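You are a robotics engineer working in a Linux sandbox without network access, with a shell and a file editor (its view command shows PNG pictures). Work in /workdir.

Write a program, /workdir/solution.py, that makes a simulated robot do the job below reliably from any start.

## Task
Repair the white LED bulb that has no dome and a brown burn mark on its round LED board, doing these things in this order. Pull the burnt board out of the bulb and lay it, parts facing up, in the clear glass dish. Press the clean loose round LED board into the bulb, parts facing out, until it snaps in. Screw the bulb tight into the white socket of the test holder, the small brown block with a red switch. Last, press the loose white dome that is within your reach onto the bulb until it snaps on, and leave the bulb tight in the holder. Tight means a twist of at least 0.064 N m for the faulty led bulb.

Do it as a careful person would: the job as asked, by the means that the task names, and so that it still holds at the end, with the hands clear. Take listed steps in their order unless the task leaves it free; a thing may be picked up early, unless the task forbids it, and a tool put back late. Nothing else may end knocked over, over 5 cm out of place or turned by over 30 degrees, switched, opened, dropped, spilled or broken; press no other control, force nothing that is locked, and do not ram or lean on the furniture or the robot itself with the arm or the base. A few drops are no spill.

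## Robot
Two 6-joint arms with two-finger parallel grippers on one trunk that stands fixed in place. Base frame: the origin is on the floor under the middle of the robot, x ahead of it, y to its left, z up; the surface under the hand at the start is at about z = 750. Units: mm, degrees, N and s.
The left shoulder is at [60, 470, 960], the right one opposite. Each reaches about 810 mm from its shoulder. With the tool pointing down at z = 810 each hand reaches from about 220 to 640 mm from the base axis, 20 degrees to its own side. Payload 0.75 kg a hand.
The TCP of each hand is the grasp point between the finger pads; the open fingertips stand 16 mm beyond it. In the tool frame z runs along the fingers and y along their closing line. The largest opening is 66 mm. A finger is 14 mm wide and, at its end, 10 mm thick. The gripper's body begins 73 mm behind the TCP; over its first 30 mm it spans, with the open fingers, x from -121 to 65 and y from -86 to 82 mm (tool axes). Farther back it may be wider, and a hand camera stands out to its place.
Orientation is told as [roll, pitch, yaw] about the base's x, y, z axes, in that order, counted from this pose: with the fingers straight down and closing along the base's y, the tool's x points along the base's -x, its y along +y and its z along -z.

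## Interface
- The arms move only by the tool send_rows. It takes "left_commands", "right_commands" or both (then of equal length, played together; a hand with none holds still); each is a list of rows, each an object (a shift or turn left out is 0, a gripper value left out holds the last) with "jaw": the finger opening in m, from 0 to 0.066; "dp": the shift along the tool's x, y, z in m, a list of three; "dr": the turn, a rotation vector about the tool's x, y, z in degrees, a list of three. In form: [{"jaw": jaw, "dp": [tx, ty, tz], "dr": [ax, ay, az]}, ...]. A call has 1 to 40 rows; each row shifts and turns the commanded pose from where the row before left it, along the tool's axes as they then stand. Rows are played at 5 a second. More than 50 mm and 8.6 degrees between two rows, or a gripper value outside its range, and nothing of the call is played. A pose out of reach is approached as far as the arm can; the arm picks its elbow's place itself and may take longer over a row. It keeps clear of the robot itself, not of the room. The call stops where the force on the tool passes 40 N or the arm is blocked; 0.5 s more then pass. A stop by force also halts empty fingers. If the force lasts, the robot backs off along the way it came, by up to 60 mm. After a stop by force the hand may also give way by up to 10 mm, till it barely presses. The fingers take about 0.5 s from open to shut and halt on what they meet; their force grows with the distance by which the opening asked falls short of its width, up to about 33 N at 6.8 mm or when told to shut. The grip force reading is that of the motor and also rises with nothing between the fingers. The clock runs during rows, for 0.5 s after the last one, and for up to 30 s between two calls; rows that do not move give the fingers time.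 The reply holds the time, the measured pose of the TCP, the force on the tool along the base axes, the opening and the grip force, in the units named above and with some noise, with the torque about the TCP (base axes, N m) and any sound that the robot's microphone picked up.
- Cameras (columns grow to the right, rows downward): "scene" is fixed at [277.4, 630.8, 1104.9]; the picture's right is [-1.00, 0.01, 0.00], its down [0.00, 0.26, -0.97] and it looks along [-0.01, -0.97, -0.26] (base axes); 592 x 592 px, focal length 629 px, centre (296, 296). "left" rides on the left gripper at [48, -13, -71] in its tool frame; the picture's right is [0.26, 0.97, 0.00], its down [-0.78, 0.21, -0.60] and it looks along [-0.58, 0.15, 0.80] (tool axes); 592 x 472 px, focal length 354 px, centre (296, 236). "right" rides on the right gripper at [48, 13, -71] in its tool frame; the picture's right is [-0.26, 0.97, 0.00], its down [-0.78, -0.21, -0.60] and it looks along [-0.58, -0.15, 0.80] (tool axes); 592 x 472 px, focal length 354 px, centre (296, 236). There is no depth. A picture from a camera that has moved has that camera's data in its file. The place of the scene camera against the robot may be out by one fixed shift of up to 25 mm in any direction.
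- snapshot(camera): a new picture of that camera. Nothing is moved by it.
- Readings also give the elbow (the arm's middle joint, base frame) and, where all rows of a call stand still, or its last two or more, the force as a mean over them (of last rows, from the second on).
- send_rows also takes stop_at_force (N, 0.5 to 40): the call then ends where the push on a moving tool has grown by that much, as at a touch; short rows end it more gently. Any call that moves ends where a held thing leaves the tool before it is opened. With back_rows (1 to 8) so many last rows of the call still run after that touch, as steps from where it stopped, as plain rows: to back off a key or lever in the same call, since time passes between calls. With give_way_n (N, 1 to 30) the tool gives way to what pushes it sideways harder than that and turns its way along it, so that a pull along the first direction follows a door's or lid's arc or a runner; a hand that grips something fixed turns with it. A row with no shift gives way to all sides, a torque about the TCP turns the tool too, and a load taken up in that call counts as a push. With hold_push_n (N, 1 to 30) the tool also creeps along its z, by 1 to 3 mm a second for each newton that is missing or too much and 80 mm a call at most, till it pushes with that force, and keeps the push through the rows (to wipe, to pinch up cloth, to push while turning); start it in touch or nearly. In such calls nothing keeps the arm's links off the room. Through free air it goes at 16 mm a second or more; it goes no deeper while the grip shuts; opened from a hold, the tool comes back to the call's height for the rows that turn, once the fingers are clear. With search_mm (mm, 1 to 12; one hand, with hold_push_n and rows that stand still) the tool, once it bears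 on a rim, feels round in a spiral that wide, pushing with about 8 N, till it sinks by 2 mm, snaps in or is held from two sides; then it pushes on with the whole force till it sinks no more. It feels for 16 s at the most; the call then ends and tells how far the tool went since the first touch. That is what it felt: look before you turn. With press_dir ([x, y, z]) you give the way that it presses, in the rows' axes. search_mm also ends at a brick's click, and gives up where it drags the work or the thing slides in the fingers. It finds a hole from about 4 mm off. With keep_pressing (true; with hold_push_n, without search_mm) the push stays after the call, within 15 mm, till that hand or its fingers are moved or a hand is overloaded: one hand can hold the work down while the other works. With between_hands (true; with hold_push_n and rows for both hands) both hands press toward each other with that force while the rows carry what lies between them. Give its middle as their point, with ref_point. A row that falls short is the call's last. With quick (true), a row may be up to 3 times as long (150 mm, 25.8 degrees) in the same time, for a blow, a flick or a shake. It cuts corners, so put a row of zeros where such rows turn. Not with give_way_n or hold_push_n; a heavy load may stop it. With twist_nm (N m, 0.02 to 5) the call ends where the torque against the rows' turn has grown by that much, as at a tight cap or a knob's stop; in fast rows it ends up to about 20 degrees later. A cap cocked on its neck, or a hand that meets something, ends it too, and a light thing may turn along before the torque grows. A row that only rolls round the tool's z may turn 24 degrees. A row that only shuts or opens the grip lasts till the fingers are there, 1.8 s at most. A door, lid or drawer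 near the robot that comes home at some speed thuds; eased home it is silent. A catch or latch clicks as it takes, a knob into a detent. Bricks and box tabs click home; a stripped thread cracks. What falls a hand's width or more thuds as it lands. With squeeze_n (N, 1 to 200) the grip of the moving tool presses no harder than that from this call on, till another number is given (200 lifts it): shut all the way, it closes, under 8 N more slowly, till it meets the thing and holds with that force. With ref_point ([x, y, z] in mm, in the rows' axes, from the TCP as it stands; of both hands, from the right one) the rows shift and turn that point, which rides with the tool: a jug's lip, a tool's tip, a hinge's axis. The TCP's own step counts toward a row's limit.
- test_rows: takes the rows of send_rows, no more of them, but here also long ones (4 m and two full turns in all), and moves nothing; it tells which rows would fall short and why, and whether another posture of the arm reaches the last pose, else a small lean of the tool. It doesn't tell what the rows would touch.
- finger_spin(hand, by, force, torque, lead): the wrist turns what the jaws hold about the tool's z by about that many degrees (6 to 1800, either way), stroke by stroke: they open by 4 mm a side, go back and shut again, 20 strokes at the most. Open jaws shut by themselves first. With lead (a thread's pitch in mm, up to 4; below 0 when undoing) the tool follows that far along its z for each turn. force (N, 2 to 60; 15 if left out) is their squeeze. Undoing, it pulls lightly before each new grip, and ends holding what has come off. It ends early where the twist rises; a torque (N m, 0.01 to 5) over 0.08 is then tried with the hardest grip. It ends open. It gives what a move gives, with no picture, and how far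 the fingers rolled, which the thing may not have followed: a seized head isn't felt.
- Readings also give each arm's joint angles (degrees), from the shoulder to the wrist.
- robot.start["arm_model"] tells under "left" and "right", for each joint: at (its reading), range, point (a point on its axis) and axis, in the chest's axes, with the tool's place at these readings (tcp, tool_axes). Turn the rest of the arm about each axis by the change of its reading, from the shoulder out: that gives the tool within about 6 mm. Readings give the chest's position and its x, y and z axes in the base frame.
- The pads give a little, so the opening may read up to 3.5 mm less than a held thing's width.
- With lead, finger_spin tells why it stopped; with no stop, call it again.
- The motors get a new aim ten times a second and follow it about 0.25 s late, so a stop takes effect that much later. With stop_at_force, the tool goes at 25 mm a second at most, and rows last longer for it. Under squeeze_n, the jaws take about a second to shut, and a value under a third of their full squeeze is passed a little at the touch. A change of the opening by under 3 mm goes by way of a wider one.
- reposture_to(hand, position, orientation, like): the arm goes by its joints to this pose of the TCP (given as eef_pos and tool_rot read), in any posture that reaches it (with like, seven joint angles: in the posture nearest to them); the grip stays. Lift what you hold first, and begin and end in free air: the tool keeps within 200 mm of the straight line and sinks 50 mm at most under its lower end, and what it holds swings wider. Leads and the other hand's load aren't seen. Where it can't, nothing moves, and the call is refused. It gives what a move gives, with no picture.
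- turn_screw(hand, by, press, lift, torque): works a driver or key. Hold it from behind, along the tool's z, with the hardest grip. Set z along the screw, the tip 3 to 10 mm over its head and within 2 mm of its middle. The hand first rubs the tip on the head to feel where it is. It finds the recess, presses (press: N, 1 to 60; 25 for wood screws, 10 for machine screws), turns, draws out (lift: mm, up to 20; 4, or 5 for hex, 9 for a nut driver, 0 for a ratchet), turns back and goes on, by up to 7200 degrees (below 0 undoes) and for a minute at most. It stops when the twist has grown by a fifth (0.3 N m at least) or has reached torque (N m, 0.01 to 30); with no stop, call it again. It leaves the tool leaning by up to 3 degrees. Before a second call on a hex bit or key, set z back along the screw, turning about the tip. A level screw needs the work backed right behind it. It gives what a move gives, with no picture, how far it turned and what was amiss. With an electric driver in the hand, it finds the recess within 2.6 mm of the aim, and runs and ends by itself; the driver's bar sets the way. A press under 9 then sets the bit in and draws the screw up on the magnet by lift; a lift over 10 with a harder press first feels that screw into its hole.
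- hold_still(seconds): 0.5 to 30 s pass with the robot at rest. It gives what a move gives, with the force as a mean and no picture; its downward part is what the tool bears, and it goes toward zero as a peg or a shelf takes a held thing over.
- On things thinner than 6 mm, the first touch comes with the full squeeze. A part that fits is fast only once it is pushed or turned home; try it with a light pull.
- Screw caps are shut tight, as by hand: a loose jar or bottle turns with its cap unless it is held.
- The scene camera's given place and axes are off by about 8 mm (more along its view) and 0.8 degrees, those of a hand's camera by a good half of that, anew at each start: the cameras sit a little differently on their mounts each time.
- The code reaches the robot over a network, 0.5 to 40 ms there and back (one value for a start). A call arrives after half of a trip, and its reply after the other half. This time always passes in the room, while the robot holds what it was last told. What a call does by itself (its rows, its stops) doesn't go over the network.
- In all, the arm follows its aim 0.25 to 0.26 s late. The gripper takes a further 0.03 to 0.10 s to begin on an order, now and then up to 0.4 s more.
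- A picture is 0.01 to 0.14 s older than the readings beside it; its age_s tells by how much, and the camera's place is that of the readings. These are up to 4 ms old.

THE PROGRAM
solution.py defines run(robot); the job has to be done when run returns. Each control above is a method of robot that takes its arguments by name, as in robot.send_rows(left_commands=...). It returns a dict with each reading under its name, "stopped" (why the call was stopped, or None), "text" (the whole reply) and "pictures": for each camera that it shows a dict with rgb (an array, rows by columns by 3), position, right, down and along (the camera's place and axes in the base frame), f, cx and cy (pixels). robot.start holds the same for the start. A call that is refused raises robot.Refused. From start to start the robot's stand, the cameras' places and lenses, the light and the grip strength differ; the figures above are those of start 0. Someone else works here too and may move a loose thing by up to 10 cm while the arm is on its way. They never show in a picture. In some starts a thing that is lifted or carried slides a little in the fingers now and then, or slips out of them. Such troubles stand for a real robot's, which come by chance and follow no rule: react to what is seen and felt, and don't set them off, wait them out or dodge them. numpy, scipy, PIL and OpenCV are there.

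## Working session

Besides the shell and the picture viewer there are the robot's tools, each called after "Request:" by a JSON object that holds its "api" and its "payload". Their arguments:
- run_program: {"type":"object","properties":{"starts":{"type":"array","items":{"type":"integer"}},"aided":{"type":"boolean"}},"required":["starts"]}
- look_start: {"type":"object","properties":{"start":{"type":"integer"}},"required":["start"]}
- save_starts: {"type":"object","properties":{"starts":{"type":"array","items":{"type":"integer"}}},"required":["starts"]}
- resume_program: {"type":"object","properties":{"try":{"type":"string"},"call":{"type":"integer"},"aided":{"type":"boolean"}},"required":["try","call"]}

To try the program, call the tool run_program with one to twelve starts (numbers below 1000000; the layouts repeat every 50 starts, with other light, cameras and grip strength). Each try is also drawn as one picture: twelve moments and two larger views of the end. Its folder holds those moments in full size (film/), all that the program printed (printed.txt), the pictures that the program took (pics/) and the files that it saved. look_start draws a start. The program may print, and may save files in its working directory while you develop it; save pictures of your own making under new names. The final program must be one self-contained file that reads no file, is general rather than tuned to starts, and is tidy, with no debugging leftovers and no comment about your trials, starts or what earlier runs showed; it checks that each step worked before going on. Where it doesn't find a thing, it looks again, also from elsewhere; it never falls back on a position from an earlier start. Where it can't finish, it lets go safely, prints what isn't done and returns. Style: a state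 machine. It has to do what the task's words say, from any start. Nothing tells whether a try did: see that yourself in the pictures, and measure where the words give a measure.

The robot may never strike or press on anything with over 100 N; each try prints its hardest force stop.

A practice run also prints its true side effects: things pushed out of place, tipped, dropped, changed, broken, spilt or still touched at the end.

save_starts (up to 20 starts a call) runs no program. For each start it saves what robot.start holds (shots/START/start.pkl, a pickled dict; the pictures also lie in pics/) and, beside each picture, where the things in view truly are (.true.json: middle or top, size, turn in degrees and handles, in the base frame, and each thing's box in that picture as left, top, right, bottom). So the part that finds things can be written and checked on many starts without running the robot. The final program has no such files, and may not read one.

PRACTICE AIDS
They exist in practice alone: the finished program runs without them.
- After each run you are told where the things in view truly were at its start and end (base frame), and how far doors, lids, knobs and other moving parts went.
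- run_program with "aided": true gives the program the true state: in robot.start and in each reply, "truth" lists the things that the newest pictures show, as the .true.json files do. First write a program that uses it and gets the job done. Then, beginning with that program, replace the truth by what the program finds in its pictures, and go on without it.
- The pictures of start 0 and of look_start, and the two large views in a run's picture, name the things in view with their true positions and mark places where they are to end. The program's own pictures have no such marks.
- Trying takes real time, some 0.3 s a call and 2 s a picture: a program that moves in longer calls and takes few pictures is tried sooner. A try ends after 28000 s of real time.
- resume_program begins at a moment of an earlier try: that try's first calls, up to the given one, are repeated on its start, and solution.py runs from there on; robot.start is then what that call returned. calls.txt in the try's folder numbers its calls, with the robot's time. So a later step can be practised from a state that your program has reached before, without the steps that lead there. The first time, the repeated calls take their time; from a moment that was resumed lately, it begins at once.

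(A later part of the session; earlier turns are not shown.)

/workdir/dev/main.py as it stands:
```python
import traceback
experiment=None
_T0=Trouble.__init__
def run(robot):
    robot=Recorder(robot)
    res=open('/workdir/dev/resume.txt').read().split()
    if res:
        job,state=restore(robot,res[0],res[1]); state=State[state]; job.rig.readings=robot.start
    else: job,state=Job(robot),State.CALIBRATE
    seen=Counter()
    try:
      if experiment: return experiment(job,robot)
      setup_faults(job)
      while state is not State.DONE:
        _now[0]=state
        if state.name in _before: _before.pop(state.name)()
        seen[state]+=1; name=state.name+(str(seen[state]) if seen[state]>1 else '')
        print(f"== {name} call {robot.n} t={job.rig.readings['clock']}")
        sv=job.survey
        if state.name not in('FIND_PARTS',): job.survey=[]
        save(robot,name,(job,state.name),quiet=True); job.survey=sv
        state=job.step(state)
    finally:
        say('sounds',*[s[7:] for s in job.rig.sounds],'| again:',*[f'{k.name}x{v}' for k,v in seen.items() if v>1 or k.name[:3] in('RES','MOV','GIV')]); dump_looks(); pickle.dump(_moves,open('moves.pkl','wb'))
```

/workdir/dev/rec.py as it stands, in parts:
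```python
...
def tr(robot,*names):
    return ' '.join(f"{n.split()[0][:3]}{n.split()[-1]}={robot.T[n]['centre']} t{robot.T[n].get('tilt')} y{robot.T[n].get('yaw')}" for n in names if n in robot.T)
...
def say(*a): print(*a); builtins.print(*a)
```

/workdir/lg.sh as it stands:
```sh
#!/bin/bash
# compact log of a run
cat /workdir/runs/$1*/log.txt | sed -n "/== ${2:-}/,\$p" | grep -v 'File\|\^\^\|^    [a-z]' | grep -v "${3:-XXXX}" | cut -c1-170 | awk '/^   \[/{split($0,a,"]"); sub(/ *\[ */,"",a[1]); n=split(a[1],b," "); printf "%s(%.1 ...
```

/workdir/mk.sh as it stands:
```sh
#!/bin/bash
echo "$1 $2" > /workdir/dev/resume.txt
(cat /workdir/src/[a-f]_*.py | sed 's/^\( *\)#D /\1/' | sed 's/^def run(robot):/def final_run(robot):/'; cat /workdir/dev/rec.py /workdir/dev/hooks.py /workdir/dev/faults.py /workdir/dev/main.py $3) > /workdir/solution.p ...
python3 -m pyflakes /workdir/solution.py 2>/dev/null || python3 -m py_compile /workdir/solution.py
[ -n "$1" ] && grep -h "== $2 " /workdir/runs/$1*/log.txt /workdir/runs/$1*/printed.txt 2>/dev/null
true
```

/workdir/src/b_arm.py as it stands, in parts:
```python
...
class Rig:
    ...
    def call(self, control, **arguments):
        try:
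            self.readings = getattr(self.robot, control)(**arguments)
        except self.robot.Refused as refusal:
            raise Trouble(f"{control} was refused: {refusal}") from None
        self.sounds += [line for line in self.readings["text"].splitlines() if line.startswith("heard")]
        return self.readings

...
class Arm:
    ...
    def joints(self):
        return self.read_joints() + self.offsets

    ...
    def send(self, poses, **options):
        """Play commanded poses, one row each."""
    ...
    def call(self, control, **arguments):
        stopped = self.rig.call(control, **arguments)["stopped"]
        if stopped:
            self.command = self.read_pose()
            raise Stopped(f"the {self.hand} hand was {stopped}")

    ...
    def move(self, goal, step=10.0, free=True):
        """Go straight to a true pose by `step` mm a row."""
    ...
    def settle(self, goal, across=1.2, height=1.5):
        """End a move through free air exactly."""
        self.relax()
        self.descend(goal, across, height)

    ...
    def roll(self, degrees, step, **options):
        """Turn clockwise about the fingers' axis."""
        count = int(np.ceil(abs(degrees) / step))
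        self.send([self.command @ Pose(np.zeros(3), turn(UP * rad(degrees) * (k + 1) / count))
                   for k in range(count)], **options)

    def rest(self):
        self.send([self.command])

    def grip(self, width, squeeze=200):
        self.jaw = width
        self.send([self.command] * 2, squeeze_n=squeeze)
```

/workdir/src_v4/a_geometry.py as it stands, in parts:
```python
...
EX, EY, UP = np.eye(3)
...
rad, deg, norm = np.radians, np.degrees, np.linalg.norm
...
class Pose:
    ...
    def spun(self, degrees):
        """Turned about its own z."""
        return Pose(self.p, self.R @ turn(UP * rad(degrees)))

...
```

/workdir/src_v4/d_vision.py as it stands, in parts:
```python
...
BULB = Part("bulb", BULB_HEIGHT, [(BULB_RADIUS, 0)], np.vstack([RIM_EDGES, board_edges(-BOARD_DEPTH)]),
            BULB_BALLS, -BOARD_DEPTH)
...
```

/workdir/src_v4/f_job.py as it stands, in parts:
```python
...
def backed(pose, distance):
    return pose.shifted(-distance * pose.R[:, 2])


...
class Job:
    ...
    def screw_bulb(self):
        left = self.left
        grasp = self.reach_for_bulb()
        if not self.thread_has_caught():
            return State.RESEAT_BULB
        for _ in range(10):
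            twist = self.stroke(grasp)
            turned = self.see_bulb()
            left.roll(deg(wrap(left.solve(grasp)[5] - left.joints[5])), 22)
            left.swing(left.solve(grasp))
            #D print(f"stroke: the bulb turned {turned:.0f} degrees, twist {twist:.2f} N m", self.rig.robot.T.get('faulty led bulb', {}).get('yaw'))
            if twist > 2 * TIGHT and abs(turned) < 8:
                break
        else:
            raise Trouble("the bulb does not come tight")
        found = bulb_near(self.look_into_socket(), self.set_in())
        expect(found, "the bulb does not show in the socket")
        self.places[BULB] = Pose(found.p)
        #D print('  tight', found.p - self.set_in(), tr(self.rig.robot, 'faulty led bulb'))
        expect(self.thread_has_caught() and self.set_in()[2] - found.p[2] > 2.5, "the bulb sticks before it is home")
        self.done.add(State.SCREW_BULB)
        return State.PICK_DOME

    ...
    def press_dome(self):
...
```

Request:
{"api": "run_program", "payload": {"starts": [81,82,83,84,85,86,87,88,89,90,91,92], "aided": true}}

```text
start 81: the program ran to its end; ended at 312 s after 309 calls; force stops 0; side effects: none; picture: runs/063_start81/film.png
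truly, at the start (base frame, mm): faulty led bulb middle [320.0, 0.0, 786.0], turned -90.0 degrees; faulty led board middle [320.0, 0.0, 827.0], turned -90.0 degrees; glass dish middle [320.0, -200.0, 763.0], turned -90.0 degrees; bulb test holder middle [497.0, 170.0, 775.0], turned -90.0 degrees; new led board middle [300.0, -100.0, 757.0], turned -90.0 degrees; black crocodile clip middle [473.0, -89.0, 754.0], turned 176.0 degrees; green hook clip middle [489.0, -45.0, 753.0], turned 99.0 degrees; yellow hook clip middle [501.0, -43.0, 753.0], turned 96.0 degrees; bulb diffuser middle [310.0, 120.0, 768.0], turned -90.0 degrees; red hook clip middle [515.0, -54.0, 753.0], turned 103.0 degrees; red lead plug middle [537.0, -55.0, 754.0], turned 104.0 degrees; usb lead socket middle [527.0, -26.0, 754.0], turned 95.0 degrees; green hook clip lead middle [571.0, -200.0, 752.0]; yellow hook clip lead middle [575.0, -197.0, 752.0]; red hook clip lead middle [584.0, -199.0, 752.0]; black crocodile clip lead middle [591.0, -183.0, 753.0]
truly, at the end (base frame, mm): faulty led bulb middle [497.0, 200.0, 812.0], turned -177.0 degrees; faulty led board middle [324.0, -197.0, 761.0], turned -86.0 degrees; glass dish middle [320.0, -200.0, 763.0], turned -90.0 degrees; bulb test holder middle [497.0, 170.0, 775.0], turned -90.0 degrees; bulb diffuser middle [497.0, 200.0, 868.0], turned -70.0 degrees; bulb test holder cord middle [491.0, 279.0, 767.0]; driver chip middle [483.0, -520.0, 751.0], turned -50.0 degrees; red tester clip middle [534.0, -398.0, 755.0], turned -98.0 degrees; black tester clip middle [546.0, -340.0, 755.0], turned -56.0 degrees; red probe plug middle [545.0, -426.0, 754.0], turned -98.0 degrees; black probe lead middle [546.0, -431.0, 754.0];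 red probe lead middle [505.0, -538.0, 753.0]; bulb test switch middle [496.0, 136.0, 778.0], turned to -12.0 degrees (shut -12.0, open 12.0); black probe plug middle [574.0, -352.0, 754.0], turned -56.0 degrees; red test probe middle [544.0, -554.0, 755.0], turned 97.0 degrees; tweezers middle [479.0, -628.0, 755.0], turned 76.0 degrees
truly, parts that move: bulb test switch turns from -12 (shut) to 12 (open) degrees: -12 at the start, -12 to -12 on the way, -12 at the end
sounds pop snap snap | again:

start 82: the program ran to its end; ended at 333 s after 332 calls; force stops 0; side effects: none; picture: runs/063_start82/film.png
truly, at the start (base frame, mm): faulty led bulb middle [420.0, 50.0, 786.0], turned -90.0 degrees; faulty led board middle [420.0, 50.0, 827.0], turned -90.0 degrees; glass dish middle [420.0, -150.0, 763.0], turned -90.0 degrees; bulb test holder middle [597.0, 220.0, 775.0], turned -90.0 degrees; new led board middle [400.0, -50.0, 757.0], turned -90.0 degrees; bulb diffuser middle [410.0, 170.0, 768.0], turned -90.0 degrees; bulb test switch middle [596.0, 186.0, 778.0], turned to -12.0 degrees (shut -12.0, open 12.0); black crocodile clip middle [573.0, -39.0, 754.0], turned 176.0 degrees; bulb test holder cord middle [591.0, 329.0, 767.0]; green hook clip middle [589.0, 5.0, 753.0], turned 99.0 degrees; yellow hook clip middle [601.0, 7.0, 753.0], turned 96.0 degrees; red hook clip middle [615.0, -4.0, 753.0], turned 103.0 degrees; bulb test holder plug middle [615.0, 402.0, 781.0], turned 0.0 degrees; hot air wand middle [674.0, 260.0, 780.0], turned 90.0 degrees; red lead plug middle [637.0, -5.0, 754.0], turned 104.0 degrees; usb lead socket middle [627.0, 24.0, 754.0], turned 95.0 degrees
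truly, at the end (base frame, mm): faulty led bulb middle [597.0, 250.0, 812.0], turned 109.0 degrees; faulty led board middle [423.0, -148.0, 761.0], turned -90.0 degrees; glass dish middle [420.0, -150.0, 763.0], turned -90.0 degrees; bulb test holder middle [597.0, 220.0, 775.0], turned -90.0 degrees; bulb diffuser middle [597.0, 250.0, 868.0], turned -91.0 degrees; bulb test holder cord middle [591.0, 329.0, 767.0]; driver chip middle [583.0, -470.0, 751.0], turned -50.0 degrees; bulb test holder plug middle [615.0, 402.0, 781.0], turned 0.0 degrees; red probe lead middle [605.0, -488.0, 753.0]; red tester clip middle [634.0, -348.0, 755.0], turned -98.0 degrees; bulb test switch middle [596.0, 186.0, 778.0], turned to -12.0 degrees (shut -12.0, open 12.0); black probe lead middle [646.0, -381.0, 754.0]; red probe plug middle [645.0, -376.0, 754.0], turned -98.0 degrees; tweezers middle [579.0, -578.0, 755.0], turned 76.0 degrees; tweezer leaf middle [581.0, -591.0, 754.0], turned to -0.0 degrees (shut 0.0, open 4.0); black tester clip middle [646.0, -290.0, 755.0], turned -56.0 degrees
truly, parts that move: bulb test switch turns from -12 (shut) to 12 (open) degrees: -12 at the start, -12 to -12 on the way, -12 at the end; white cupboard door turns from 0 (shut) to 100 (open) degrees: 0 at the start, 0 to 0 on the way, 0 at the end; tweezer leaf turns from 0 (shut) to 4 (open) degrees: -0 at the start, -0 to -0 on the way, -0 at the end
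sounds pop snap snap | again:

start 83: the program ran to its end; ended at 314 s after 327 calls; force stops 0; side effects: none; picture: runs/063_start83/film.png
truly, at the start (base frame, mm): faulty led bulb middle [370.0, 50.0, 786.0], turned -90.0 degrees; faulty led board middle [370.0, 50.0, 827.0], turned -90.0 degrees; glass dish middle [370.0, -150.0, 763.0], turned -90.0 degrees; bulb test holder middle [547.0, 219.0, 775.0], turned -90.0 degrees; new led board middle [350.0, -50.0, 757.0], turned -90.0 degrees; bulb diffuser middle [360.0, 170.0, 768.0], turned -90.0 degrees; black crocodile clip middle [523.0, -39.0, 754.0], turned 176.0 degrees; green hook clip middle [539.0, 5.0, 753.0], turned 99.0 degrees; yellow hook clip middle [551.0, 7.0, 753.0], turned 96.0 degrees; red hook clip middle [565.0, -4.0, 753.0], turned 103.0 degrees; usb lead socket middle [577.0, 24.0, 754.0], turned 95.0 degrees; red lead plug middle [587.0, -5.0, 754.0], turned 104.0 degrees; bulb test switch middle [546.0, 186.0, 778.0], turned to -12.0 degrees (shut -12.0, open 12.0); green hook clip lead middle [621.0, -150.0, 752.0]; yellow hook clip lead middle [625.0, -147.0, 752.0]; bulb test holder cord middle [541.0, 329.0, 767.0]
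truly, at the end (base frame, mm): faulty led bulb middle [547.0, 250.0, 812.0], turned 115.0 degrees; faulty led board middle [373.0, -148.0, 761.0], turned -83.0 degrees; glass dish middle [370.0, -150.0, 763.0], turned -90.0 degrees; bulb test holder middle [547.0, 219.0, 775.0], turned -90.0 degrees; bulb diffuser middle [547.0, 250.0, 868.0], turned -90.0 degrees; bulb test holder cord middle [541.0, 329.0, 767.0]; driver chip middle [533.0, -470.0, 751.0], turned -50.0 degrees; red probe lead middle [555.0, -488.0, 753.0]; bulb test switch middle [546.0, 186.0, 778.0], turned to -12.0 degrees (shut -12.0, open 12.0); red tester clip middle [584.0, -348.0, 755.0], turned -98.0 degrees; black probe lead middle [596.0, -381.0, 754.0]; red probe plug middle [595.0, -376.0, 754.0], turned -98.0 degrees; tweezers middle [529.0, -578.0, 755.0], turned 76.0 degrees; tweezer leaf middle [531.0, -591.0, 754.0], turned to -0.0 degrees (shut 0.0, open 4.0); black tester clip middle [596.0, -291.0, 755.0], turned -56.0 degrees; red test probe middle [594.0, -504.0, 755.0], turned 97.0 degrees
truly, parts that move: bulb test switch turns from -12 (shut) to 12 (open) degrees: -12 at the start, -12 to -12 on the way, -12 at the end; white cupboard door turns from 0 (shut) to 100 (open) degrees: 0 at the start, 0 to 0 on the way, 0 at the end; tweezer leaf turns from 0 (shut) to 4 (open) degrees: -0 at the start, -0 to -0 on the way, -0 at the end
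sounds pop snap snap | again:

start 84: the program ran to its end; ended at 320 s after 327 calls; force stops 0; side effects: none; picture: runs/063_start84/film.png
truly, at the start (base frame, mm): faulty led bulb middle [370.0, 0.0, 786.0], turned -90.0 degrees; faulty led board middle [370.0, 0.0, 827.0], turned -90.0 degrees; glass dish middle [370.0, -200.0, 763.0], turned -90.0 degrees; bulb test holder middle [547.0, 169.0, 775.0], turned -90.0 degrees; new led board middle [350.0, -100.0, 757.0], turned -90.0 degrees; bulb diffuser middle [360.0, 120.0, 768.0], turned -90.0 degrees; black crocodile clip middle [523.0, -89.0, 754.0], turned 176.0 degrees; bulb test switch middle [546.0, 136.0, 778.0], turned to -12.0 degrees (shut -12.0, open 12.0); green hook clip middle [539.0, -45.0, 753.0], turned 99.0 degrees; bulb test holder cord middle [541.0, 279.0, 767.0]; yellow hook clip middle [551.0, -43.0, 753.0], turned 96.0 degrees; red hook clip middle [565.0, -54.0, 753.0], turned 103.0 degrees; bulb test holder plug middle [565.0, 352.0, 781.0], turned 0.0 degrees; usb lead socket middle [577.0, -26.0, 754.0], turned 95.0 degrees; red lead plug middle [587.0, -55.0, 754.0], turned 104.0 degrees; hot air wand middle [624.0, 210.0, 780.0], turned 90.0 degrees
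truly, at the end (base frame, mm): faulty led bulb middle [547.0, 200.0, 812.0], turned 110.0 degrees; faulty led board middle [373.0, -197.0, 761.0], turned -89.0 degrees; glass dish middle [370.0, -200.0, 763.0], turned -90.0 degrees; bulb test holder middle [547.0, 169.0, 775.0], turned -90.0 degrees; bulb diffuser middle [547.0, 200.0, 868.0], turned -90.0 degrees; bulb test holder cord middle [541.0, 279.0, 767.0]; driver chip middle [533.0, -520.0, 751.0], turned -50.0 degrees; red tester clip middle [584.0, -398.0, 755.0], turned -98.0 degrees; black tester clip middle [596.0, -341.0, 755.0], turned -56.0 degrees; red probe lead middle [555.0, -538.0, 753.0]; red probe plug middle [595.0, -426.0, 754.0], turned -98.0 degrees; black probe lead middle [596.0, -431.0, 754.0]; bulb test switch middle [546.0, 136.0, 778.0], turned to -12.0 degrees (shut -12.0, open 12.0); black probe plug middle [624.0, -353.0, 754.0], turned -56.0 degrees; tweezers middle [529.0, -628.0, 755.0], turned 76.0 degrees; tweezer leaf middle [531.0, -641.0, 754.0], turned to -0.0 degrees (shut 0.0, open 4.0)
truly, parts that move: bulb test switch turns from -12 (shut) to 12 (open) degrees: -12 at the start, -12 to -12 on the way, -12 at the end; white cupboard door turns from 0 (shut) to 100 (open) degrees: 0 at the start, 0 to 0 on the way, 0 at the end; tweezer leaf turns from 0 (shut) to 4 (open) degrees: -0 at the start, -0 to -0 on the way, -0 at the end
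sounds pop snap snap | again:

start 85: the program ran to its end; ended at 358 s after 363 calls; force stops 0; side effects: none; picture: runs/063_start85/film.png
truly, at the start (base frame, mm): faulty led bulb middle [320.0, 0.0, 786.0], turned -90.0 degrees; faulty led board middle [320.0, 0.0, 827.0], turned -90.0 degrees; glass dish middle [320.0, -200.0, 763.0], turned -90.0 degrees; bulb test holder middle [497.0, 170.0, 775.0], turned -90.0 degrees; bulb diffuser middle [310.0, 120.0, 768.0], turned -90.0 degrees; bulb test switch middle [496.0, 136.0, 778.0], turned to -12.0 degrees (shut -12.0, open 12.0); new led board middle [300.0, -100.0, 757.0], turned -90.0 degrees; black crocodile clip middle [473.0, -89.0, 754.0], turned 176.0 degrees; bulb test holder cord middle [491.0, 279.0, 767.0]; green hook clip middle [489.0, -45.0, 753.0], turned 99.0 degrees; hot air wand middle [574.0, 210.0, 780.0], turned 90.0 degrees; yellow hook clip middle [501.0, -43.0, 753.0], turned 96.0 degrees; red hook clip middle [515.0, -54.0, 753.0], turned 103.0 degrees; usb lead socket middle [527.0, -26.0, 754.0], turned 95.0 degrees; red lead plug middle [537.0, -55.0, 754.0], turned 104.0 degrees; bulb test holder plug middle [515.0, 352.0, 781.0], turned 0.0 degrees
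truly, at the end (base frame, mm): faulty led bulb middle [497.0, 200.0, 812.0], turned 106.0 degrees; faulty led board middle [322.0, -198.0, 761.0], turned -90.0 degrees; glass dish middle [320.0, -200.0, 763.0], turned -90.0 degrees; bulb test holder middle [497.0, 170.0, 775.0], turned -90.0 degrees; bulb diffuser middle [497.0, 200.0, 868.0], turned -90.0 degrees; bulb test holder plug middle [515.0, 352.0, 781.0], turned 0.0 degrees; bulb test holder cord middle [491.0, 279.0, 767.0]; driver chip middle [483.0, -520.0, 751.0], turned -50.0 degrees; red tester clip middle [534.0, -398.0, 755.0], turned -98.0 degrees; black tester clip middle [546.0, -340.0, 755.0], turned -56.0 degrees; red probe plug middle [545.0, -426.0, 754.0], turned -98.0 degrees; black probe lead middle [546.0, -431.0, 754.0]; red probe lead middle [505.0, -538.0, 753.0]; bulb test switch middle [496.0, 136.0, 778.0], turned to -12.0 degrees (shut -12.0, open 12.0); black probe plug middle [574.0, -352.0, 754.0], turned -56.0 degrees; hot air wand middle [574.0, 210.0, 780.0], turned 90.0 degrees
truly, parts that move: bulb test switch turns from -12 (shut) to 12 (open) degrees: -12 at the start, -12 to -12 on the way, -12 at the end
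sounds pop snap snap | again: SCREW_BULBx2 RESEAT_BULBx1

start 86: the program ran to its end; ended at 345 s after 357 calls; force stops 0; side effects: none; picture: runs/063_start86/film.png
truly, at the start (base frame, mm): faulty led bulb middle [420.0, 50.0, 786.0], turned -90.0 degrees; faulty led board middle [420.0, 50.0, 827.0], turned -90.0 degrees; glass dish middle [420.0, -150.0, 763.0], turned -90.0 degrees; bulb test holder middle [597.0, 219.0, 775.0], turned -90.0 degrees; new led board middle [400.0, -50.0, 757.0], turned -90.0 degrees; bulb diffuser middle [410.0, 170.0, 768.0], turned -90.0 degrees; black crocodile clip middle [573.0, -39.0, 754.0], turned 176.0 degrees; green hook clip middle [589.0, 5.0, 753.0], turned 99.0 degrees; yellow hook clip middle [601.0, 7.0, 753.0], turned 96.0 degrees; red hook clip middle [615.0, -4.0, 753.0], turned 103.0 degrees; bulb test switch middle [596.0, 186.0, 778.0], turned to -12.0 degrees (shut -12.0, open 12.0); red lead plug middle [637.0, -5.0, 754.0], turned 104.0 degrees; green hook clip lead middle [671.0, -150.0, 752.0]; yellow hook clip lead middle [675.0, -147.0, 752.0]; usb lead socket middle [627.0, 24.0, 754.0], turned 95.0 degrees; black tester clip middle [646.0, -291.0, 755.0], turned -56.0 degrees
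truly, at the end (base frame, mm): faulty led bulb middle [597.0, 250.0, 812.0], turned 99.0 degrees; faulty led board middle [421.0, -148.0, 761.0], turned -92.0 degrees; glass dish middle [420.0, -150.0, 763.0], turned -90.0 degrees; bulb test holder middle [597.0, 219.0, 775.0], turned -90.0 degrees; bulb diffuser middle [597.0, 250.0, 868.0], turned -90.0 degrees; bulb test holder cord middle [591.0, 329.0, 767.0]; bulb test holder plug middle [615.0, 402.0, 781.0], turned 0.0 degrees; driver chip middle [583.0, -470.0, 751.0], turned -50.0 degrees; red probe lead middle [605.0, -488.0, 753.0]; bulb test switch middle [596.0, 186.0, 778.0], turned to -12.0 degrees (shut -12.0, open 12.0); red tester clip middle [634.0, -348.0, 755.0], turned -98.0 degrees; tweezers middle [579.0, -578.0, 755.0], turned 76.0 degrees; tweezer leaf middle [581.0, -591.0, 754.0], turned to -0.0 degrees (shut 0.0, open 4.0); black probe lead middle [646.0, -381.0, 754.0]; red probe plug middle [645.0, -376.0, 754.0], turned -98.0 degrees
truly, parts that move: bulb test switch turns from -12 (shut) to 12 (open) degrees: -12 at the start, -12 to -12 on the way, -12 at the end; tweezer leaf turns from 0 (shut) to 4 (open) degrees: -0 at the start, -0 to -0 on the way, -0 at the end; white cupboard door turns from 0 (shut) to 100 (open) degrees: 0 at the start, 0 to 0 on the way, 0 at the end
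sounds pop snap snap | again:

start 87: the program ran to its end; ended at 329 s after 345 calls; force stops 0; side effects: none; picture: runs/063_start87/film.png
truly, at the start (base frame, mm): faulty led bulb middle [370.0, 50.0, 786.0], turned -90.0 degrees; faulty led board middle [370.0, 50.0, 827.0], turned -90.0 degrees; glass dish middle [370.0, -150.0, 763.0], turned -90.0 degrees; bulb test holder middle [547.0, 219.0, 775.0], turned -90.0 degrees; bulb diffuser middle [360.0, 170.0, 768.0], turned -90.0 degrees; bulb test holder cord middle [541.0, 329.0, 767.0]; new led board middle [350.0, -50.0, 757.0], turned -90.0 degrees; bulb test switch middle [546.0, 186.0, 778.0], turned to -12.0 degrees (shut -12.0, open 12.0); bulb test holder plug middle [565.0, 402.0, 781.0], turned 0.0 degrees; hot air wand middle [624.0, 260.0, 780.0], turned 90.0 degrees; black crocodile clip middle [523.0, -39.0, 754.0], turned 176.0 degrees; green hook clip middle [539.0, 5.0, 753.0], turned 99.0 degrees; yellow hook clip middle [551.0, 7.0, 753.0], turned 96.0 degrees; red hook clip middle [565.0, -4.0, 753.0], turned 103.0 degrees; red lead plug middle [587.0, -5.0, 754.0], turned 104.0 degrees; usb lead socket middle [577.0, 24.0, 754.0], turned 95.0 degrees
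truly, at the end (base frame, mm): faulty led bulb middle [547.0, 250.0, 812.0], turned 113.0 degrees; faulty led board middle [372.0, -149.0, 761.0], turned -88.0 degrees; glass dish middle [370.0, -150.0, 763.0], turned -90.0 degrees; bulb test holder middle [547.0, 219.0, 775.0], turned -90.0 degrees; bulb diffuser middle [547.0, 250.0, 868.0], turned -90.0 degrees; bulb test holder cord middle [541.0, 329.0, 767.0]; bulb test holder plug middle [565.0, 402.0, 781.0], turned 0.0 degrees; driver chip middle [533.0, -470.0, 751.0], turned -50.0 degrees; red probe lead middle [555.0, -488.0, 753.0]; bulb test switch middle [546.0, 186.0, 778.0], turned to -12.0 degrees (shut -12.0, open 12.0); red tester clip middle [584.0, -348.0, 755.0], turned -98.0 degrees; black probe lead middle [596.0, -381.0, 754.0]; red probe plug middle [595.0, -376.0, 754.0], turned -98.0 degrees; tweezers middle [529.0, -578.0, 755.0], turned 76.0 degrees; tweezer leaf middle [531.0, -591.0, 754.0], turned to -0.0 degrees (shut 0.0, open 4.0); black tester clip middle [596.0, -291.0, 755.0], turned -56.0 degrees
truly, parts that move: bulb test switch turns from -12 (shut) to 12 (open) degrees: -12 at the start, -12 to -12 on the way, -12 at the end; tweezer leaf turns from 0 (shut) to 4 (open) degrees: -0 at the start, -0 to -0 on the way, -0 at the end
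sounds pop snap snap | again:

start 88: the program ran to its end; ended at 323 s after 336 calls; force stops 0; side effects: none; picture: runs/063_start88/film.png
truly, at the start (base frame, mm): faulty led bulb middle [370.0, 0.0, 786.0], turned -90.0 degrees; faulty led board middle [370.0, 0.0, 827.0], turned -90.0 degrees; glass dish middle [370.0, -200.0, 763.0], turned -90.0 degrees; bulb test holder middle [547.0, 169.0, 775.0], turned -90.0 degrees; bulb diffuser middle [360.0, 120.0, 768.0], turned -90.0 degrees; new led board middle [350.0, -100.0, 757.0], turned -90.0 degrees; bulb test switch middle [546.0, 136.0, 778.0], turned to -12.0 degrees (shut -12.0, open 12.0); bulb test holder cord middle [541.0, 279.0, 767.0]; bulb test holder plug middle [565.0, 352.0, 781.0], turned 0.0 degrees; black crocodile clip middle [523.0, -89.0, 754.0], turned 176.0 degrees; hot air wand middle [624.0, 210.0, 780.0], turned 90.0 degrees; green hook clip middle [539.0, -45.0, 753.0], turned 99.0 degrees; yellow hook clip middle [551.0, -43.0, 753.0], turned 96.0 degrees; red hook clip middle [565.0, -54.0, 753.0], turned 103.0 degrees; red lead plug middle [587.0, -55.0, 754.0], turned 104.0 degrees; usb lead socket middle [577.0, -26.0, 754.0], turned 95.0 degrees
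truly, at the end (base frame, mm): faulty led bulb middle [547.0, 200.0, 812.0], turned 116.0 degrees; faulty led board middle [373.0, -198.0, 761.0], turned -89.0 degrees; glass dish middle [370.0, -200.0, 763.0], turned -90.0 degrees; bulb test holder middle [547.0, 169.0, 775.0], turned -90.0 degrees; bulb diffuser middle [547.0, 200.0, 868.0], turned -70.0 degrees; bulb test holder plug middle [565.0, 352.0, 781.0], turned 0.0 degrees; bulb test holder cord middle [541.0, 279.0, 767.0]; driver chip middle [533.0, -520.0, 751.0], turned -50.0 degrees; red tester clip middle [584.0, -398.0, 755.0], turned -98.0 degrees; black tester clip middle [596.0, -341.0, 755.0], turned -56.0 degrees; red probe lead middle [555.0, -538.0, 753.0]; red probe plug middle [595.0, -426.0, 754.0], turned -98.0 degrees; black probe lead middle [596.0, -431.0, 754.0]; black probe plug middle [624.0, -353.0, 754.0], turned -56.0 degrees; bulb test switch middle [546.0, 136.0, 778.0], turned to -12.0 degrees (shut -12.0, open 12.0); tweezers middle [529.0, -628.0, 755.0], turned 76.0 degrees
truly, parts that move: bulb test switch turns from -12 (shut) to 12 (open) degrees: -12 at the start, -12 to -12 on the way, -12 at the end; white cupboard door turns from 0 (shut) to 100 (open) degrees: 0 at the start, 0 to 0 on the way, 0 at the end
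sounds pop snap snap | again:

start 89: the program ran to its end; ended at 335 s after 339 calls; force stops 0; side effects: none; picture: runs/063_start89/film.png
truly, at the start (base frame, mm): faulty led bulb middle [370.0, 50.0, 786.0], turned -90.0 degrees; faulty led board middle [370.0, 50.0, 827.0], turned -90.0 degrees; glass dish middle [370.0, -150.0, 763.0], turned -90.0 degrees; bulb test holder middle [547.0, 219.0, 775.0], turned -90.0 degrees; new led board middle [350.0, -50.0, 757.0], turned -90.0 degrees; bulb diffuser middle [360.0, 170.0, 768.0], turned -90.0 degrees; black crocodile clip middle [523.0, -39.0, 754.0], turned 176.0 degrees; green hook clip middle [539.0, 5.0, 753.0], turned 99.0 degrees; yellow hook clip middle [551.0, 7.0, 753.0], turned 96.0 degrees; red hook clip middle [565.0, -4.0, 753.0], turned 103.0 degrees; bulb test switch middle [546.0, 186.0, 778.0], turned to -12.0 degrees (shut -12.0, open 12.0); red lead plug middle [587.0, -5.0, 754.0], turned 104.0 degrees; usb lead socket middle [577.0, 24.0, 754.0], turned 95.0 degrees; bulb test holder cord middle [541.0, 329.0, 767.0]; green hook clip lead middle [621.0, -150.0, 752.0]; yellow hook clip lead middle [625.0, -147.0, 752.0]
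truly, at the end (base frame, mm): faulty led bulb middle [547.0, 250.0, 812.0], turned 99.0 degrees; faulty led board middle [371.0, -148.0, 761.0], turned -89.0 degrees; glass dish middle [370.0, -150.0, 763.0], turned -90.0 degrees; bulb test holder middle [547.0, 219.0, 775.0], turned -90.0 degrees; bulb diffuser middle [547.0, 250.0, 868.0], turned -90.0 degrees; bulb test holder cord middle [541.0, 329.0, 767.0]; bulb test holder plug middle [565.0, 402.0, 781.0], turned 0.0 degrees; driver chip middle [533.0, -470.0, 751.0], turned -50.0 degrees; red probe lead middle [555.0, -488.0, 753.0]; bulb test switch middle [546.0, 186.0, 778.0], turned to -12.0 degrees (shut -12.0, open 12.0); red tester clip middle [584.0, -348.0, 755.0], turned -98.0 degrees; black probe lead middle [596.0, -381.0, 754.0]; red probe plug middle [595.0, -376.0, 754.0], turned -98.0 degrees; tweezers middle [529.0, -578.0, 755.0], turned 76.0 degrees; tweezer leaf middle [531.0, -591.0, 754.0], turned to -0.0 degrees (shut 0.0, open 4.0); black tester clip middle [596.0, -291.0, 755.0], turned -56.0 degrees
truly, parts that move: bulb test switch turns from -12 (shut) to 12 (open) degrees: -12 at the start, -12 to -12 on the way, -12 at the end; tweezer leaf turns from 0 (shut) to 4 (open) degrees: -0 at the start, -0 to -0 on the way, -0 at the end
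sounds pop snap snap | again:

start 90: the program ran to its end; ended at 333 s after 348 calls; force stops 0; side effects: none; picture: runs/063_start90/film.png
truly, at the start (base frame, mm): faulty led bulb middle [370.0, 0.0, 786.0], turned -90.0 degrees; faulty led board middle [370.0, 0.0, 827.0], turned -90.0 degrees; glass dish middle [370.0, -200.0, 763.0], turned -90.0 degrees; bulb test holder middle [547.0, 169.0, 775.0], turned -90.0 degrees; bulb diffuser middle [360.0, 120.0, 768.0], turned -90.0 degrees; new led board middle [350.0, -100.0, 757.0], turned -90.0 degrees; bulb test switch middle [546.0, 136.0, 778.0], turned to -12.0 degrees (shut -12.0, open 12.0); black crocodile clip middle [523.0, -89.0, 754.0], turned 176.0 degrees; green hook clip middle [539.0, -45.0, 753.0], turned 99.0 degrees; bulb test holder cord middle [541.0, 279.0, 767.0]; yellow hook clip middle [551.0, -43.0, 753.0], turned 96.0 degrees; red hook clip middle [565.0, -54.0, 753.0], turned 103.0 degrees; red lead plug middle [587.0, -55.0, 754.0], turned 104.0 degrees; usb lead socket middle [577.0, -26.0, 754.0], turned 95.0 degrees; hot air wand middle [624.0, 210.0, 780.0], turned 90.0 degrees; bulb test holder plug middle [565.0, 352.0, 781.0], turned 0.0 degrees
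truly, at the end (base frame, mm): faulty led bulb middle [547.0, 200.0, 812.0], turned 116.0 degrees; faulty led board middle [372.0, -198.0, 761.0], turned -84.0 degrees; glass dish middle [370.0, -200.0, 763.0], turned -90.0 degrees; bulb test holder middle [547.0, 169.0, 775.0], turned -90.0 degrees; bulb diffuser middle [547.0, 200.0, 868.0], turned -70.0 degrees; bulb test holder plug middle [565.0, 352.0, 781.0], turned 0.0 degrees; bulb test holder cord middle [541.0, 279.0, 767.0]; driver chip middle [533.0, -520.0, 751.0], turned -50.0 degrees; red tester clip middle [584.0, -398.0, 755.0], turned -98.0 degrees; red probe lead middle [555.0, -538.0, 753.0]; black tester clip middle [596.0, -341.0, 755.0], turned -56.0 degrees; red probe plug middle [595.0, -426.0, 754.0], turned -98.0 degrees; black probe lead middle [596.0, -431.0, 754.0]; bulb test switch middle [546.0, 136.0, 778.0], turned to -12.0 degrees (shut -12.0, open 12.0); black probe plug middle [624.0, -353.0, 754.0], turned -56.0 degrees; tweezers middle [529.0, -628.0, 755.0], turned 76.0 degrees
truly, parts that move: bulb test switch turns from -12 (shut) to 12 (open) degrees: -12 at the start, -12 to -12 on the way, -12 at the end
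sounds pop snap snap | again:

start 91: the program ran to its end; ended at 300 s after 313 calls; force stops 0; side effects: none; picture: runs/063_start91/film.png
truly, at the start (base frame, mm): faulty led bulb middle [370.0, 50.0, 786.0], turned -90.0 degrees; faulty led board middle [370.0, 50.0, 827.0], turned -90.0 degrees; glass dish middle [370.0, -150.0, 763.0], turned -90.0 degrees; bulb test holder middle [547.0, 220.0, 775.0], turned -90.0 degrees; new led board middle [350.0, -50.0, 757.0], turned -90.0 degrees; black crocodile clip middle [523.0, -39.0, 754.0], turned 176.0 degrees; green hook clip middle [539.0, 5.0, 753.0], turned 99.0 degrees; yellow hook clip middle [551.0, 7.0, 753.0], turned 96.0 degrees; bulb diffuser middle [360.0, 170.0, 768.0], turned -90.0 degrees; red hook clip middle [565.0, -4.0, 753.0], turned 103.0 degrees; usb lead socket middle [577.0, 24.0, 754.0], turned 95.0 degrees; red lead plug middle [587.0, -5.0, 754.0], turned 104.0 degrees; green hook clip lead middle [621.0, -150.0, 752.0]; yellow hook clip lead middle [625.0, -147.0, 752.0]; red hook clip lead middle [634.0, -149.0, 752.0]; black crocodile clip lead middle [641.0, -133.0, 753.0]
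truly, at the end (base frame, mm): faulty led bulb middle [547.0, 250.0, 812.0], turned 112.0 degrees; faulty led board middle [371.0, -149.0, 761.0], turned -87.0 degrees; glass dish middle [370.0, -150.0, 763.0], turned -90.0 degrees; bulb test holder middle [547.0, 220.0, 775.0], turned -90.0 degrees; bulb diffuser middle [547.0, 250.0, 868.0], turned -90.0 degrees; bulb test holder cord middle [541.0, 329.0, 767.0]; driver chip middle [533.0, -470.0, 751.0], turned -50.0 degrees; red probe lead middle [555.0, -488.0, 753.0]; bulb test switch middle [546.0, 186.0, 778.0], turned to -12.0 degrees (shut -12.0, open 12.0); red tester clip middle [584.0, -348.0, 755.0], turned -98.0 degrees; black probe lead middle [596.0, -381.0, 754.0]; red probe plug middle [595.0, -376.0, 754.0], turned -98.0 degrees; tweezers middle [529.0, -578.0, 755.0], turned 76.0 degrees; tweezer leaf middle [531.0, -591.0, 754.0], turned to -0.0 degrees (shut 0.0, open 4.0); black tester clip middle [596.0, -290.0, 755.0], turned -56.0 degrees; red test probe middle [594.0, -504.0, 755.0], turned 97.0 degrees
truly, parts that move: bulb test switch turns from -12 (shut) to 12 (open) degrees: -12 at the start, -12 to -12 on the way, -12 at the end; tweezer leaf turns from 0 (shut) to 4 (open) degrees: -0 at the start, -0 to -0 on the way, -0 at the end
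sounds pop snap snap | again:

start 92: the program ran to its end; ended at 325 s after 330 calls; force stops 0; side effects: none; picture: runs/063_start92/film.png
truly, at the start (base frame, mm): faulty led bulb middle [370.0, 0.0, 786.0], turned -90.0 degrees; faulty led board middle [370.0, 0.0, 827.0], turned -90.0 degrees; glass dish middle [370.0, -200.0, 763.0], turned -90.0 degrees; bulb test holder middle [547.0, 169.0, 775.0], turned -90.0 degrees; bulb diffuser middle [360.0, 120.0, 768.0], turned -90.0 degrees; new led board middle [350.0, -100.0, 757.0], turned -90.0 degrees; bulb test switch middle [546.0, 136.0, 778.0], turned to -12.0 degrees (shut -12.0, open 12.0); bulb test holder cord middle [541.0, 279.0, 767.0]; black crocodile clip middle [523.0, -89.0, 754.0], turned 176.0 degrees; green hook clip middle [539.0, -45.0, 753.0], turned 99.0 degrees; hot air wand middle [624.0, 210.0, 780.0], turned 90.0 degrees; yellow hook clip middle [551.0, -43.0, 753.0], turned 96.0 degrees; usb lead socket middle [577.0, -26.0, 754.0], turned 95.0 degrees; bulb test holder plug middle [565.0, 352.0, 781.0], turned 0.0 degrees; red hook clip middle [565.0, -54.0, 753.0], turned 103.0 degrees; red lead plug middle [587.0, -55.0, 754.0], turned 104.0 degrees
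truly, at the end (base frame, mm): faulty led bulb middle [547.0, 200.0, 812.0], turned 110.0 degrees; faulty led board middle [372.0, -198.0, 761.0], turned -90.0 degrees; glass dish middle [370.0, -200.0, 763.0], turned -90.0 degrees; bulb test holder middle [547.0, 169.0, 775.0], turned -90.0 degrees; bulb diffuser middle [547.0, 200.0, 868.0], turned -41.0 degrees; bulb test holder cord middle [541.0, 279.0, 767.0]; driver chip middle [533.0, -520.0, 751.0], turned -50.0 degrees; red tester clip middle [584.0, -398.0, 755.0], turned -98.0 degrees; red probe lead middle [555.0, -538.0, 753.0]; black tester clip middle [596.0, -341.0, 755.0], turned -56.0 degrees; red probe plug middle [595.0, -426.0, 754.0], turned -98.0 degrees; black probe lead middle [596.0, -431.0, 754.0]; bulb test switch middle [546.0, 136.0, 778.0], turned to -12.0 degrees (shut -12.0, open 12.0); black probe plug middle [624.0, -353.0, 754.0], turned -56.0 degrees; tweezers middle [529.0, -628.0, 755.0], turned 76.0 degrees; tweezer leaf middle [531.0, -641.0, 754.0], turned to -0.0 degrees (shut 0.0, open 4.0)
truly, parts that move: bulb test switch turns from -12 (shut) to 12 (open) degrees: -12 at the start, -12 to -12 on the way, -12 at the end; white cupboard door turns from 0 (shut) to 100 (open) degrees: 0 at the start, 0 to 0 on the way, 0 at the end; tweezer leaf turns from 0 (shut) to 4 (open) degrees: -0 at the start, -0 to -0 on the way, -0 at the end
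Could not take hold of the bulb: the bulb does not stand upright in the hand.
sounds pop snap snap | again:
```

```bash
cd /workdir && ./lg.sh 063_start92 HOLD_BULB 'descend' | head -14; for s in $(seq 81 92); do echo -n "$s: "; grep -h 'stroke\|depth\|borne' runs/063_start$s/log.txt | sed 's/stroke: the bulb turned //; s/ degrees, twist /\//; s/ N m /→/; s/faubulb=//; s/  depth \(-\?[0-9]*\.[0-9]\)[0-9]*/d\1/; s/  borne \([-0-9.]*\).*/b\1/; s/\/0.00//' | tr '\n' ' '; echo; done; grep -h 'slid' runs/063*/log.txt
```

```text
== HOLD_BULB call 70 t=69.7
  choose right [375.2 -36.6 881.8] side -72 lean 26>-72 gap 64 term 7 pose 1 q [ 46.  44.  69.  27.  57. -75.]
  choose left [367.2   7.1 789.4] side 114 lean 66>114 gap 11 term 2 pose 0 q [-52.  54. 101.  20. -41.  -9.]
  bulb [371.4   1.6 823.8] [-0.7 -0.1] sup 0.46 free [ 2.3 -0.3  0.8] [3.  1.3] before [0.1 0.1] faubulb=[372.0, 0.0, 788.0] t3 y-90.0
Could not take hold of the bulb: the bulb does not stand upright in the hand.
== RECOVER call 93 t=89.9
== PULL_BOARD call 98 t=96.0
  bulb [373.2   0.4 825.8] [1.4 0.2] sup 0.53 free [1.  0.5 0.2] [2.9 1.2] before [-0.1  0.2] faubulb=[372.0, -1.0, 790.0] t3 y-90.0
  choose right [383.8 -44.2 878.7] side -71 lean 34>-68 gap 28 term 2 pose 1 q [ 41.  45.  71.  39.  58. -87.]
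  load [-0.  -0.   0.3] [-0.2  0.4  0. ] w 7.0 sup 0.8
== LAY_BOARD call 114 t=109.7
  choose right [ 361.  -207.5  774.1] side -70 lean 34>-70 gap 49 term 8 pose 0 q [  25.   42.  104.   53.   45. -127.]
  load [ 0.  -0.3  0.2] [-0.1  0.2 -0. ] w 7.0 sup 0.96
7.7(0.9) 3.6(1.4) 2.8(2.5) 1.8(0.6) 0.7(0.2) 0.7(0.5) 0.7(2.4) 0.7(2.4) 
81: d0.4 [497.0, 200.0, 818.0] t0 y4.0 b0.3 102→-103.0 112→149.0 107→43.0 108→-65.0 106→-172.0 6/0.38→-177.0 
82: d-0.4 [597.0, 250.0, 818.0] t0 y-72.0 b0.3 108→-180.0 108→72.0 96→-31.0 110→-134.0 103→123.0 14/0.49→109.0 -0/0.50→109.0 
83: d-0.2 [547.0, 250.0, 818.0] t0 y-65.0 b0.2 110→-175.0 104→81.0 106→-26.0 107→-132.0 107→120.0 6/0.19→115.0 
84: d-0.5 [547.0, 200.0, 818.0] t0 y-67.0 b0.5 107→-174.0 106→79.0 107→-28.0 108→-135.0 107→117.0 -0/0.28→110.0 
85: d-0.6 [493.0, 201.0, 819.0] t1 y-20.0 b6.5 b2.9 107→-129.0 107→124.0 107→17.0 109→-92.0 106→162.0 56/0.40→106.0 -1/0.27→106.0 
86: d0.6 [597.0, 250.0, 818.0] t0 y-82.0 b0.2 105→173.0 103→70.0 103→-34.0 103→-136.0 103→121.0 22/0.27→98.0 -3/0.23→98.0 
87: d-1.8 [548.0, 250.0, 820.0] t4 y-66.0 b1.3 103→-170.0 103→87.0 103→-16.0 104→-120.0 103→137.0 27/0.28→113.0 -4/0.23→113.0 
88: d-0.6 [549.0, 198.0, 819.0] t3 y-69.0 b-0.3 107→-171.0 105→84.0 106→-22.0 107→-129.0 105→125.0 10/0.15→116.0 -0/0.21→116.0 
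89: d-0.9 [547.0, 250.0, 820.0] t0 y-81.0 b2.4 107→172.0 103→69.0 102→-34.0 104→-137.0 102→120.0 21/0.19→99.0 0/0.22→99.0 
90: d-1.8 [547.0, 200.0, 819.0] t2 y-64.0 b1.9 107→-172.0 103→84.0 104→-20.0 105→-125.0 107→128.0 12/0.25→116.0 0/0.21→116.0 
91: d0.6 [547.0, 250.0, 818.0] t0 y-68.0 b0.3 108→-177.0 107→76.0 106→-31.0 108→-139.0 107→114.0 1/0.29→112.0 
92: d0.9 [547.0, 200.0, 818.0] t0 y-69.0 b0.4 107→-176.0 106→77.0 107→-30.0 109→-138.0 107→115.0 5/0.74→110.0 
```

```bash
cd /workdir && cat > dev/x1.py <<'E'
def experiment(job, robot):
    left = job.left
    poses=[]
    lg=job.let_go
    def let_go(arm,w): poses.append(arm.pose); lg(arm,w)
    job.let_go=let_go
    job.park=lambda a:None
    job.press_dome()
    say(tr(robot,'faulty led bulb','bulb diffuser'))
    left.move(poses[-1],5); left.settle(poses[-1],1,2)
    left.roll(-4,2); left.rest(); free=left.twist
    left.grip(0,20); j0=left.joints[5]
    out=[]
    for k in range(20):
        left.roll(-0.5,0.5); left.send([left.command]*3)
        out.append(f"{left.twist-free:.3f}/{deg(left.joints[5]-j0):.1f}/{robot.T['faulty led bulb']['yaw']:.0f}/{robot.T['bulb diffuser']['yaw']:.0f}")
    say(round(free,3),' '.join(out))
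E
./mk.sh 063_start86 PRESS_DOME dev/x1.py
```

```text
== PRESS_DOME call 329 t=318.5
```

Request:
{"api": "resume_program", "payload": {"try": "063_start86", "call": 329, "aided": true}}

```text
start 86: the program ran to its end; ended at 382 s after 71 calls; force stops 0; side effects: diffuser is still touched; picture: runs/064_start86/film.png
truly, at the start (base frame, mm): faulty led bulb middle [420.0, 50.0, 786.0], turned -90.0 degrees; faulty led board middle [420.0, 50.0, 827.0], turned -90.0 degrees; glass dish middle [420.0, -150.0, 763.0], turned -90.0 degrees; bulb test holder middle [597.0, 219.0, 775.0], turned -90.0 degrees; new led board middle [400.0, -50.0, 757.0], turned -90.0 degrees; bulb diffuser middle [410.0, 170.0, 768.0], turned -90.0 degrees; black crocodile clip middle [573.0, -39.0, 754.0], turned 176.0 degrees; green hook clip middle [589.0, 5.0, 753.0], turned 99.0 degrees; yellow hook clip middle [601.0, 7.0, 753.0], turned 96.0 degrees; red hook clip middle [615.0, -4.0, 753.0], turned 103.0 degrees; bulb test switch middle [596.0, 186.0, 778.0], turned to -12.0 degrees (shut -12.0, open 12.0); red lead plug middle [637.0, -5.0, 754.0], turned 104.0 degrees; green hook clip lead middle [671.0, -150.0, 752.0]; yellow hook clip lead middle [675.0, -147.0, 752.0]; usb lead socket middle [627.0, 24.0, 754.0], turned 95.0 degrees; black tester clip middle [646.0, -291.0, 755.0], turned -56.0 degrees
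truly, at the end (base frame, mm): faulty led bulb middle [597.0, 250.0, 812.0], turned 84.0 degrees; faulty led board middle [421.0, -148.0, 761.0], turned -92.0 degrees; glass dish middle [420.0, -150.0, 763.0], turned -90.0 degrees; bulb test holder middle [597.0, 219.0, 775.0], turned -90.0 degrees; bulb diffuser middle [597.0, 251.0, 871.0], turned -80.0 degrees; new led board middle [597.0, 250.0, 853.0], turned 46.0 degrees; bulb test switch middle [596.0, 186.0, 778.0], turned to -12.0 degrees (shut -12.0, open 12.0); hot air wand middle [674.0, 260.0, 780.0], turned 90.0 degrees; bulb test holder cord middle [591.0, 329.0, 767.0]; bulb test holder plug middle [615.0, 402.0, 781.0], turned 0.0 degrees; usb lead socket middle [627.0, 24.0, 754.0], turned 95.0 degrees; yellow hook clip middle [601.0, 7.0, 753.0], turned 96.0 degrees; green hook clip middle [589.0, 5.0, 753.0], turned 99.0 degrees; red lead plug middle [637.0, -5.0, 754.0], turned 104.0 degrees; red hook clip middle [615.0, -4.0, 753.0], turned 103.0 degrees; hot air hose middle [736.0, 9.0, 765.0]
truly, parts that move: bulb test switch turns from -12 (shut) to 12 (open) degrees: -12 at the start, -12 to -12 on the way, -12 at the end
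faubulb=[597.0, 250.0, 812.0] t0 y84.0 buldiffuser=[597.0, 250.0, 868.0] t0 y-90.0
-0.034 0.064/-0.5/84/-90 -0.051/-0.7/84/-89 -0.020/-1.4/84/-89 -0.010/-1.6/84/-88 0.010/-2.4/84/-88 0.054/-3.0/84/-87 0.069/-3.4/84/-87 -0.018/-3.6/84/-87 -0.000/-4.5/84/-86 -0.060/-4.7/84/-85 -0.002/-5.3/84/-85 -0.043/-5.5/84/-85 0.013/-6.3/84/-84 -0.013/-6.3/84/-84 0.025/-7.3/84/-83 0.065/-7.8/84/-82 0.042/-8.3/84/-82 0.060/-9.1/84/-81 0.048/-9.6/84/-81 0.003/-9.9/84/-80
sounds pop snap snap pop | again:
```

```bash
cd /workdir && cat > dev/x1.py <<'E'
def experiment(job, robot):
    left = job.left
    found=job.places[BULB]
    grasp = Pose(found.p - 2 * UP, job.screwing.R).spun(60)
    left.move(backed(grasp, 24), 10); left.settle(backed(grasp, 24), 1.2, 3); left.move(grasp, 5); left.settle(grasp,1,2)
    left.roll(-4,2); left.call('hold_still',seconds=4); free=left.twist
    left.grip(0,20); j0=left.joints[5]
    out=[]
    for k in range(16):
        left.roll(-0.4,0.4); left.call('hold_still',seconds=4)
        out.append(f"{left.twist-free:.3f}/{deg(left.joints[5]-j0):.1f}/{robot.T['faulty led bulb']['yaw']:.0f}")
    say(round(free,3),' '.join(out))
E
./mk.sh 063_start88 PICK_DOME dev/x1.py; grep -A16 'hold_still' runs/0*/replies.txt | grep -i 'moment' | head -3
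```

```text
== PICK_DOME call 285 t=277.9
runs/030_start3/replies.txt-left_moment: [0.06, 0.0, -0.05]
runs/030_start3/replies.txt-right_moment: [0.19, -0.39, -0.16]
runs/030_start3/replies.txt-left_moment: [0.03, 0.0, -0.02]
```

Request:
{"api": "resume_program", "payload": {"try": "063_start88", "call": 285, "aided": true}}

```text
start 88: the program ran to its end; ended at 388 s after 43 calls; force stops 0; side effects: bulb is still touched; picture: runs/065_start88/film.png
truly, at the start (base frame, mm): faulty led bulb middle [370.0, 0.0, 786.0], turned -90.0 degrees; faulty led board middle [370.0, 0.0, 827.0], turned -90.0 degrees; glass dish middle [370.0, -200.0, 763.0], turned -90.0 degrees; bulb test holder middle [547.0, 169.0, 775.0], turned -90.0 degrees; bulb diffuser middle [360.0, 120.0, 768.0], turned -90.0 degrees; new led board middle [350.0, -100.0, 757.0], turned -90.0 degrees; bulb test switch middle [546.0, 136.0, 778.0], turned to -12.0 degrees (shut -12.0, open 12.0); bulb test holder cord middle [541.0, 279.0, 767.0]; bulb test holder plug middle [565.0, 352.0, 781.0], turned 0.0 degrees; black crocodile clip middle [523.0, -89.0, 754.0], turned 176.0 degrees; hot air wand middle [624.0, 210.0, 780.0], turned 90.0 degrees; green hook clip middle [539.0, -45.0, 753.0], turned 99.0 degrees; yellow hook clip middle [551.0, -43.0, 753.0], turned 96.0 degrees; red hook clip middle [565.0, -54.0, 753.0], turned 103.0 degrees; red lead plug middle [587.0, -55.0, 754.0], turned 104.0 degrees; usb lead socket middle [577.0, -26.0, 754.0], turned 95.0 degrees
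truly, at the end (base frame, mm): faulty led bulb middle [548.0, 200.0, 813.0], turned -104.0 degrees; faulty led board middle [372.0, -198.0, 761.0], turned -89.0 degrees; glass dish middle [370.0, -200.0, 763.0], turned -90.0 degrees; bulb test holder middle [547.0, 169.0, 775.0], turned -90.0 degrees; bulb test switch middle [546.0, 136.0, 778.0], turned to -12.0 degrees (shut -12.0, open 12.0); hot air wand middle [624.0, 210.0, 780.0], turned 90.0 degrees; new led board middle [577.0, 258.0, 768.0], turned 40.0 degrees; bulb test holder cord middle [541.0, 279.0, 767.0]; bulb test holder plug middle [565.0, 352.0, 781.0], turned 0.0 degrees; bulb diffuser middle [360.0, 120.0, 768.0], turned -90.0 degrees; usb lead socket middle [577.0, -26.0, 754.0], turned 95.0 degrees; yellow hook clip middle [551.0, -43.0, 753.0], turned 96.0 degrees; green hook clip middle [539.0, -45.0, 753.0], turned 99.0 degrees; red lead plug middle [587.0, -55.0, 754.0], turned 104.0 degrees; red hook clip middle [565.0, -54.0, 753.0], turned 103.0 degrees; hot air hose middle [686.0, -41.0, 765.0]
truly, parts that move: bulb test switch turns from -12 (shut) to 12 (open) degrees: -12 at the start, -12 to -12 on the way, -12 at the end; white cupboard door turns from 0 (shut) to 100 (open) degrees: 0 at the start, 0 to 0 on the way, 0 at the end
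-0.057 0.031/-0.3/-109 0.015/-0.7/-109 0.014/-1.1/-109 0.010/-1.4/-108 0.052/-1.8/-108 0.038/-2.4/-107 0.053/-2.8/-107 0.013/-3.1/-107 0.025/-3.5/-106 0.058/-3.7/-106 0.023/-4.4/-106 0.046/-4.8/-105 0.058/-5.2/-105 0.016/-5.5/-104 0.054/-5.8/-104 0.041/-6.4/-104
sounds pop snap | again:
```

```bash
cd /workdir && cat >> dev/faults.py <<'E'
def f_undo(job):
  def w():
    left = job.left; robot=job.rig.robot
    found=job.places[BULB]
    grasp = Pose(found.p - 2 * UP, job.screwing.R).spun(60)
    left.move(backed(grasp, 24), 10); left.settle(backed(grasp, 24), 1.2, 3); left.move(grasp, 5); left.settle(grasp,1,2)
    left.roll(-4,2); left.call('hold_still',seconds=4); free=left.twist
    y0=robot.T['faulty led bulb']['yaw']
    left.grip(0,20); j0=left.joints[5]
    out=[]
    for k in range(22):
        left.roll(-0.4,0.4); left.call('hold_still',seconds=2)
        out.append(f"{left.twist-free:.2f}/{deg(left.joints[5]-j0):.1f}/{robot.T['faulty led bulb']['yaw']:.0f}")
    say(round(free,3),y0,' '.join(out)); raise SystemExit
  _before['PICK_DOME']=w
E
sed -i 's/; raise SystemExit/; job.pick_dome=lambda: State.DONE/' dev/faults.py
echo "{93:[('undo',)],94:[('undo',)]}" > dev/faults.txt; ./mk.sh
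```

```text
(no output)
```

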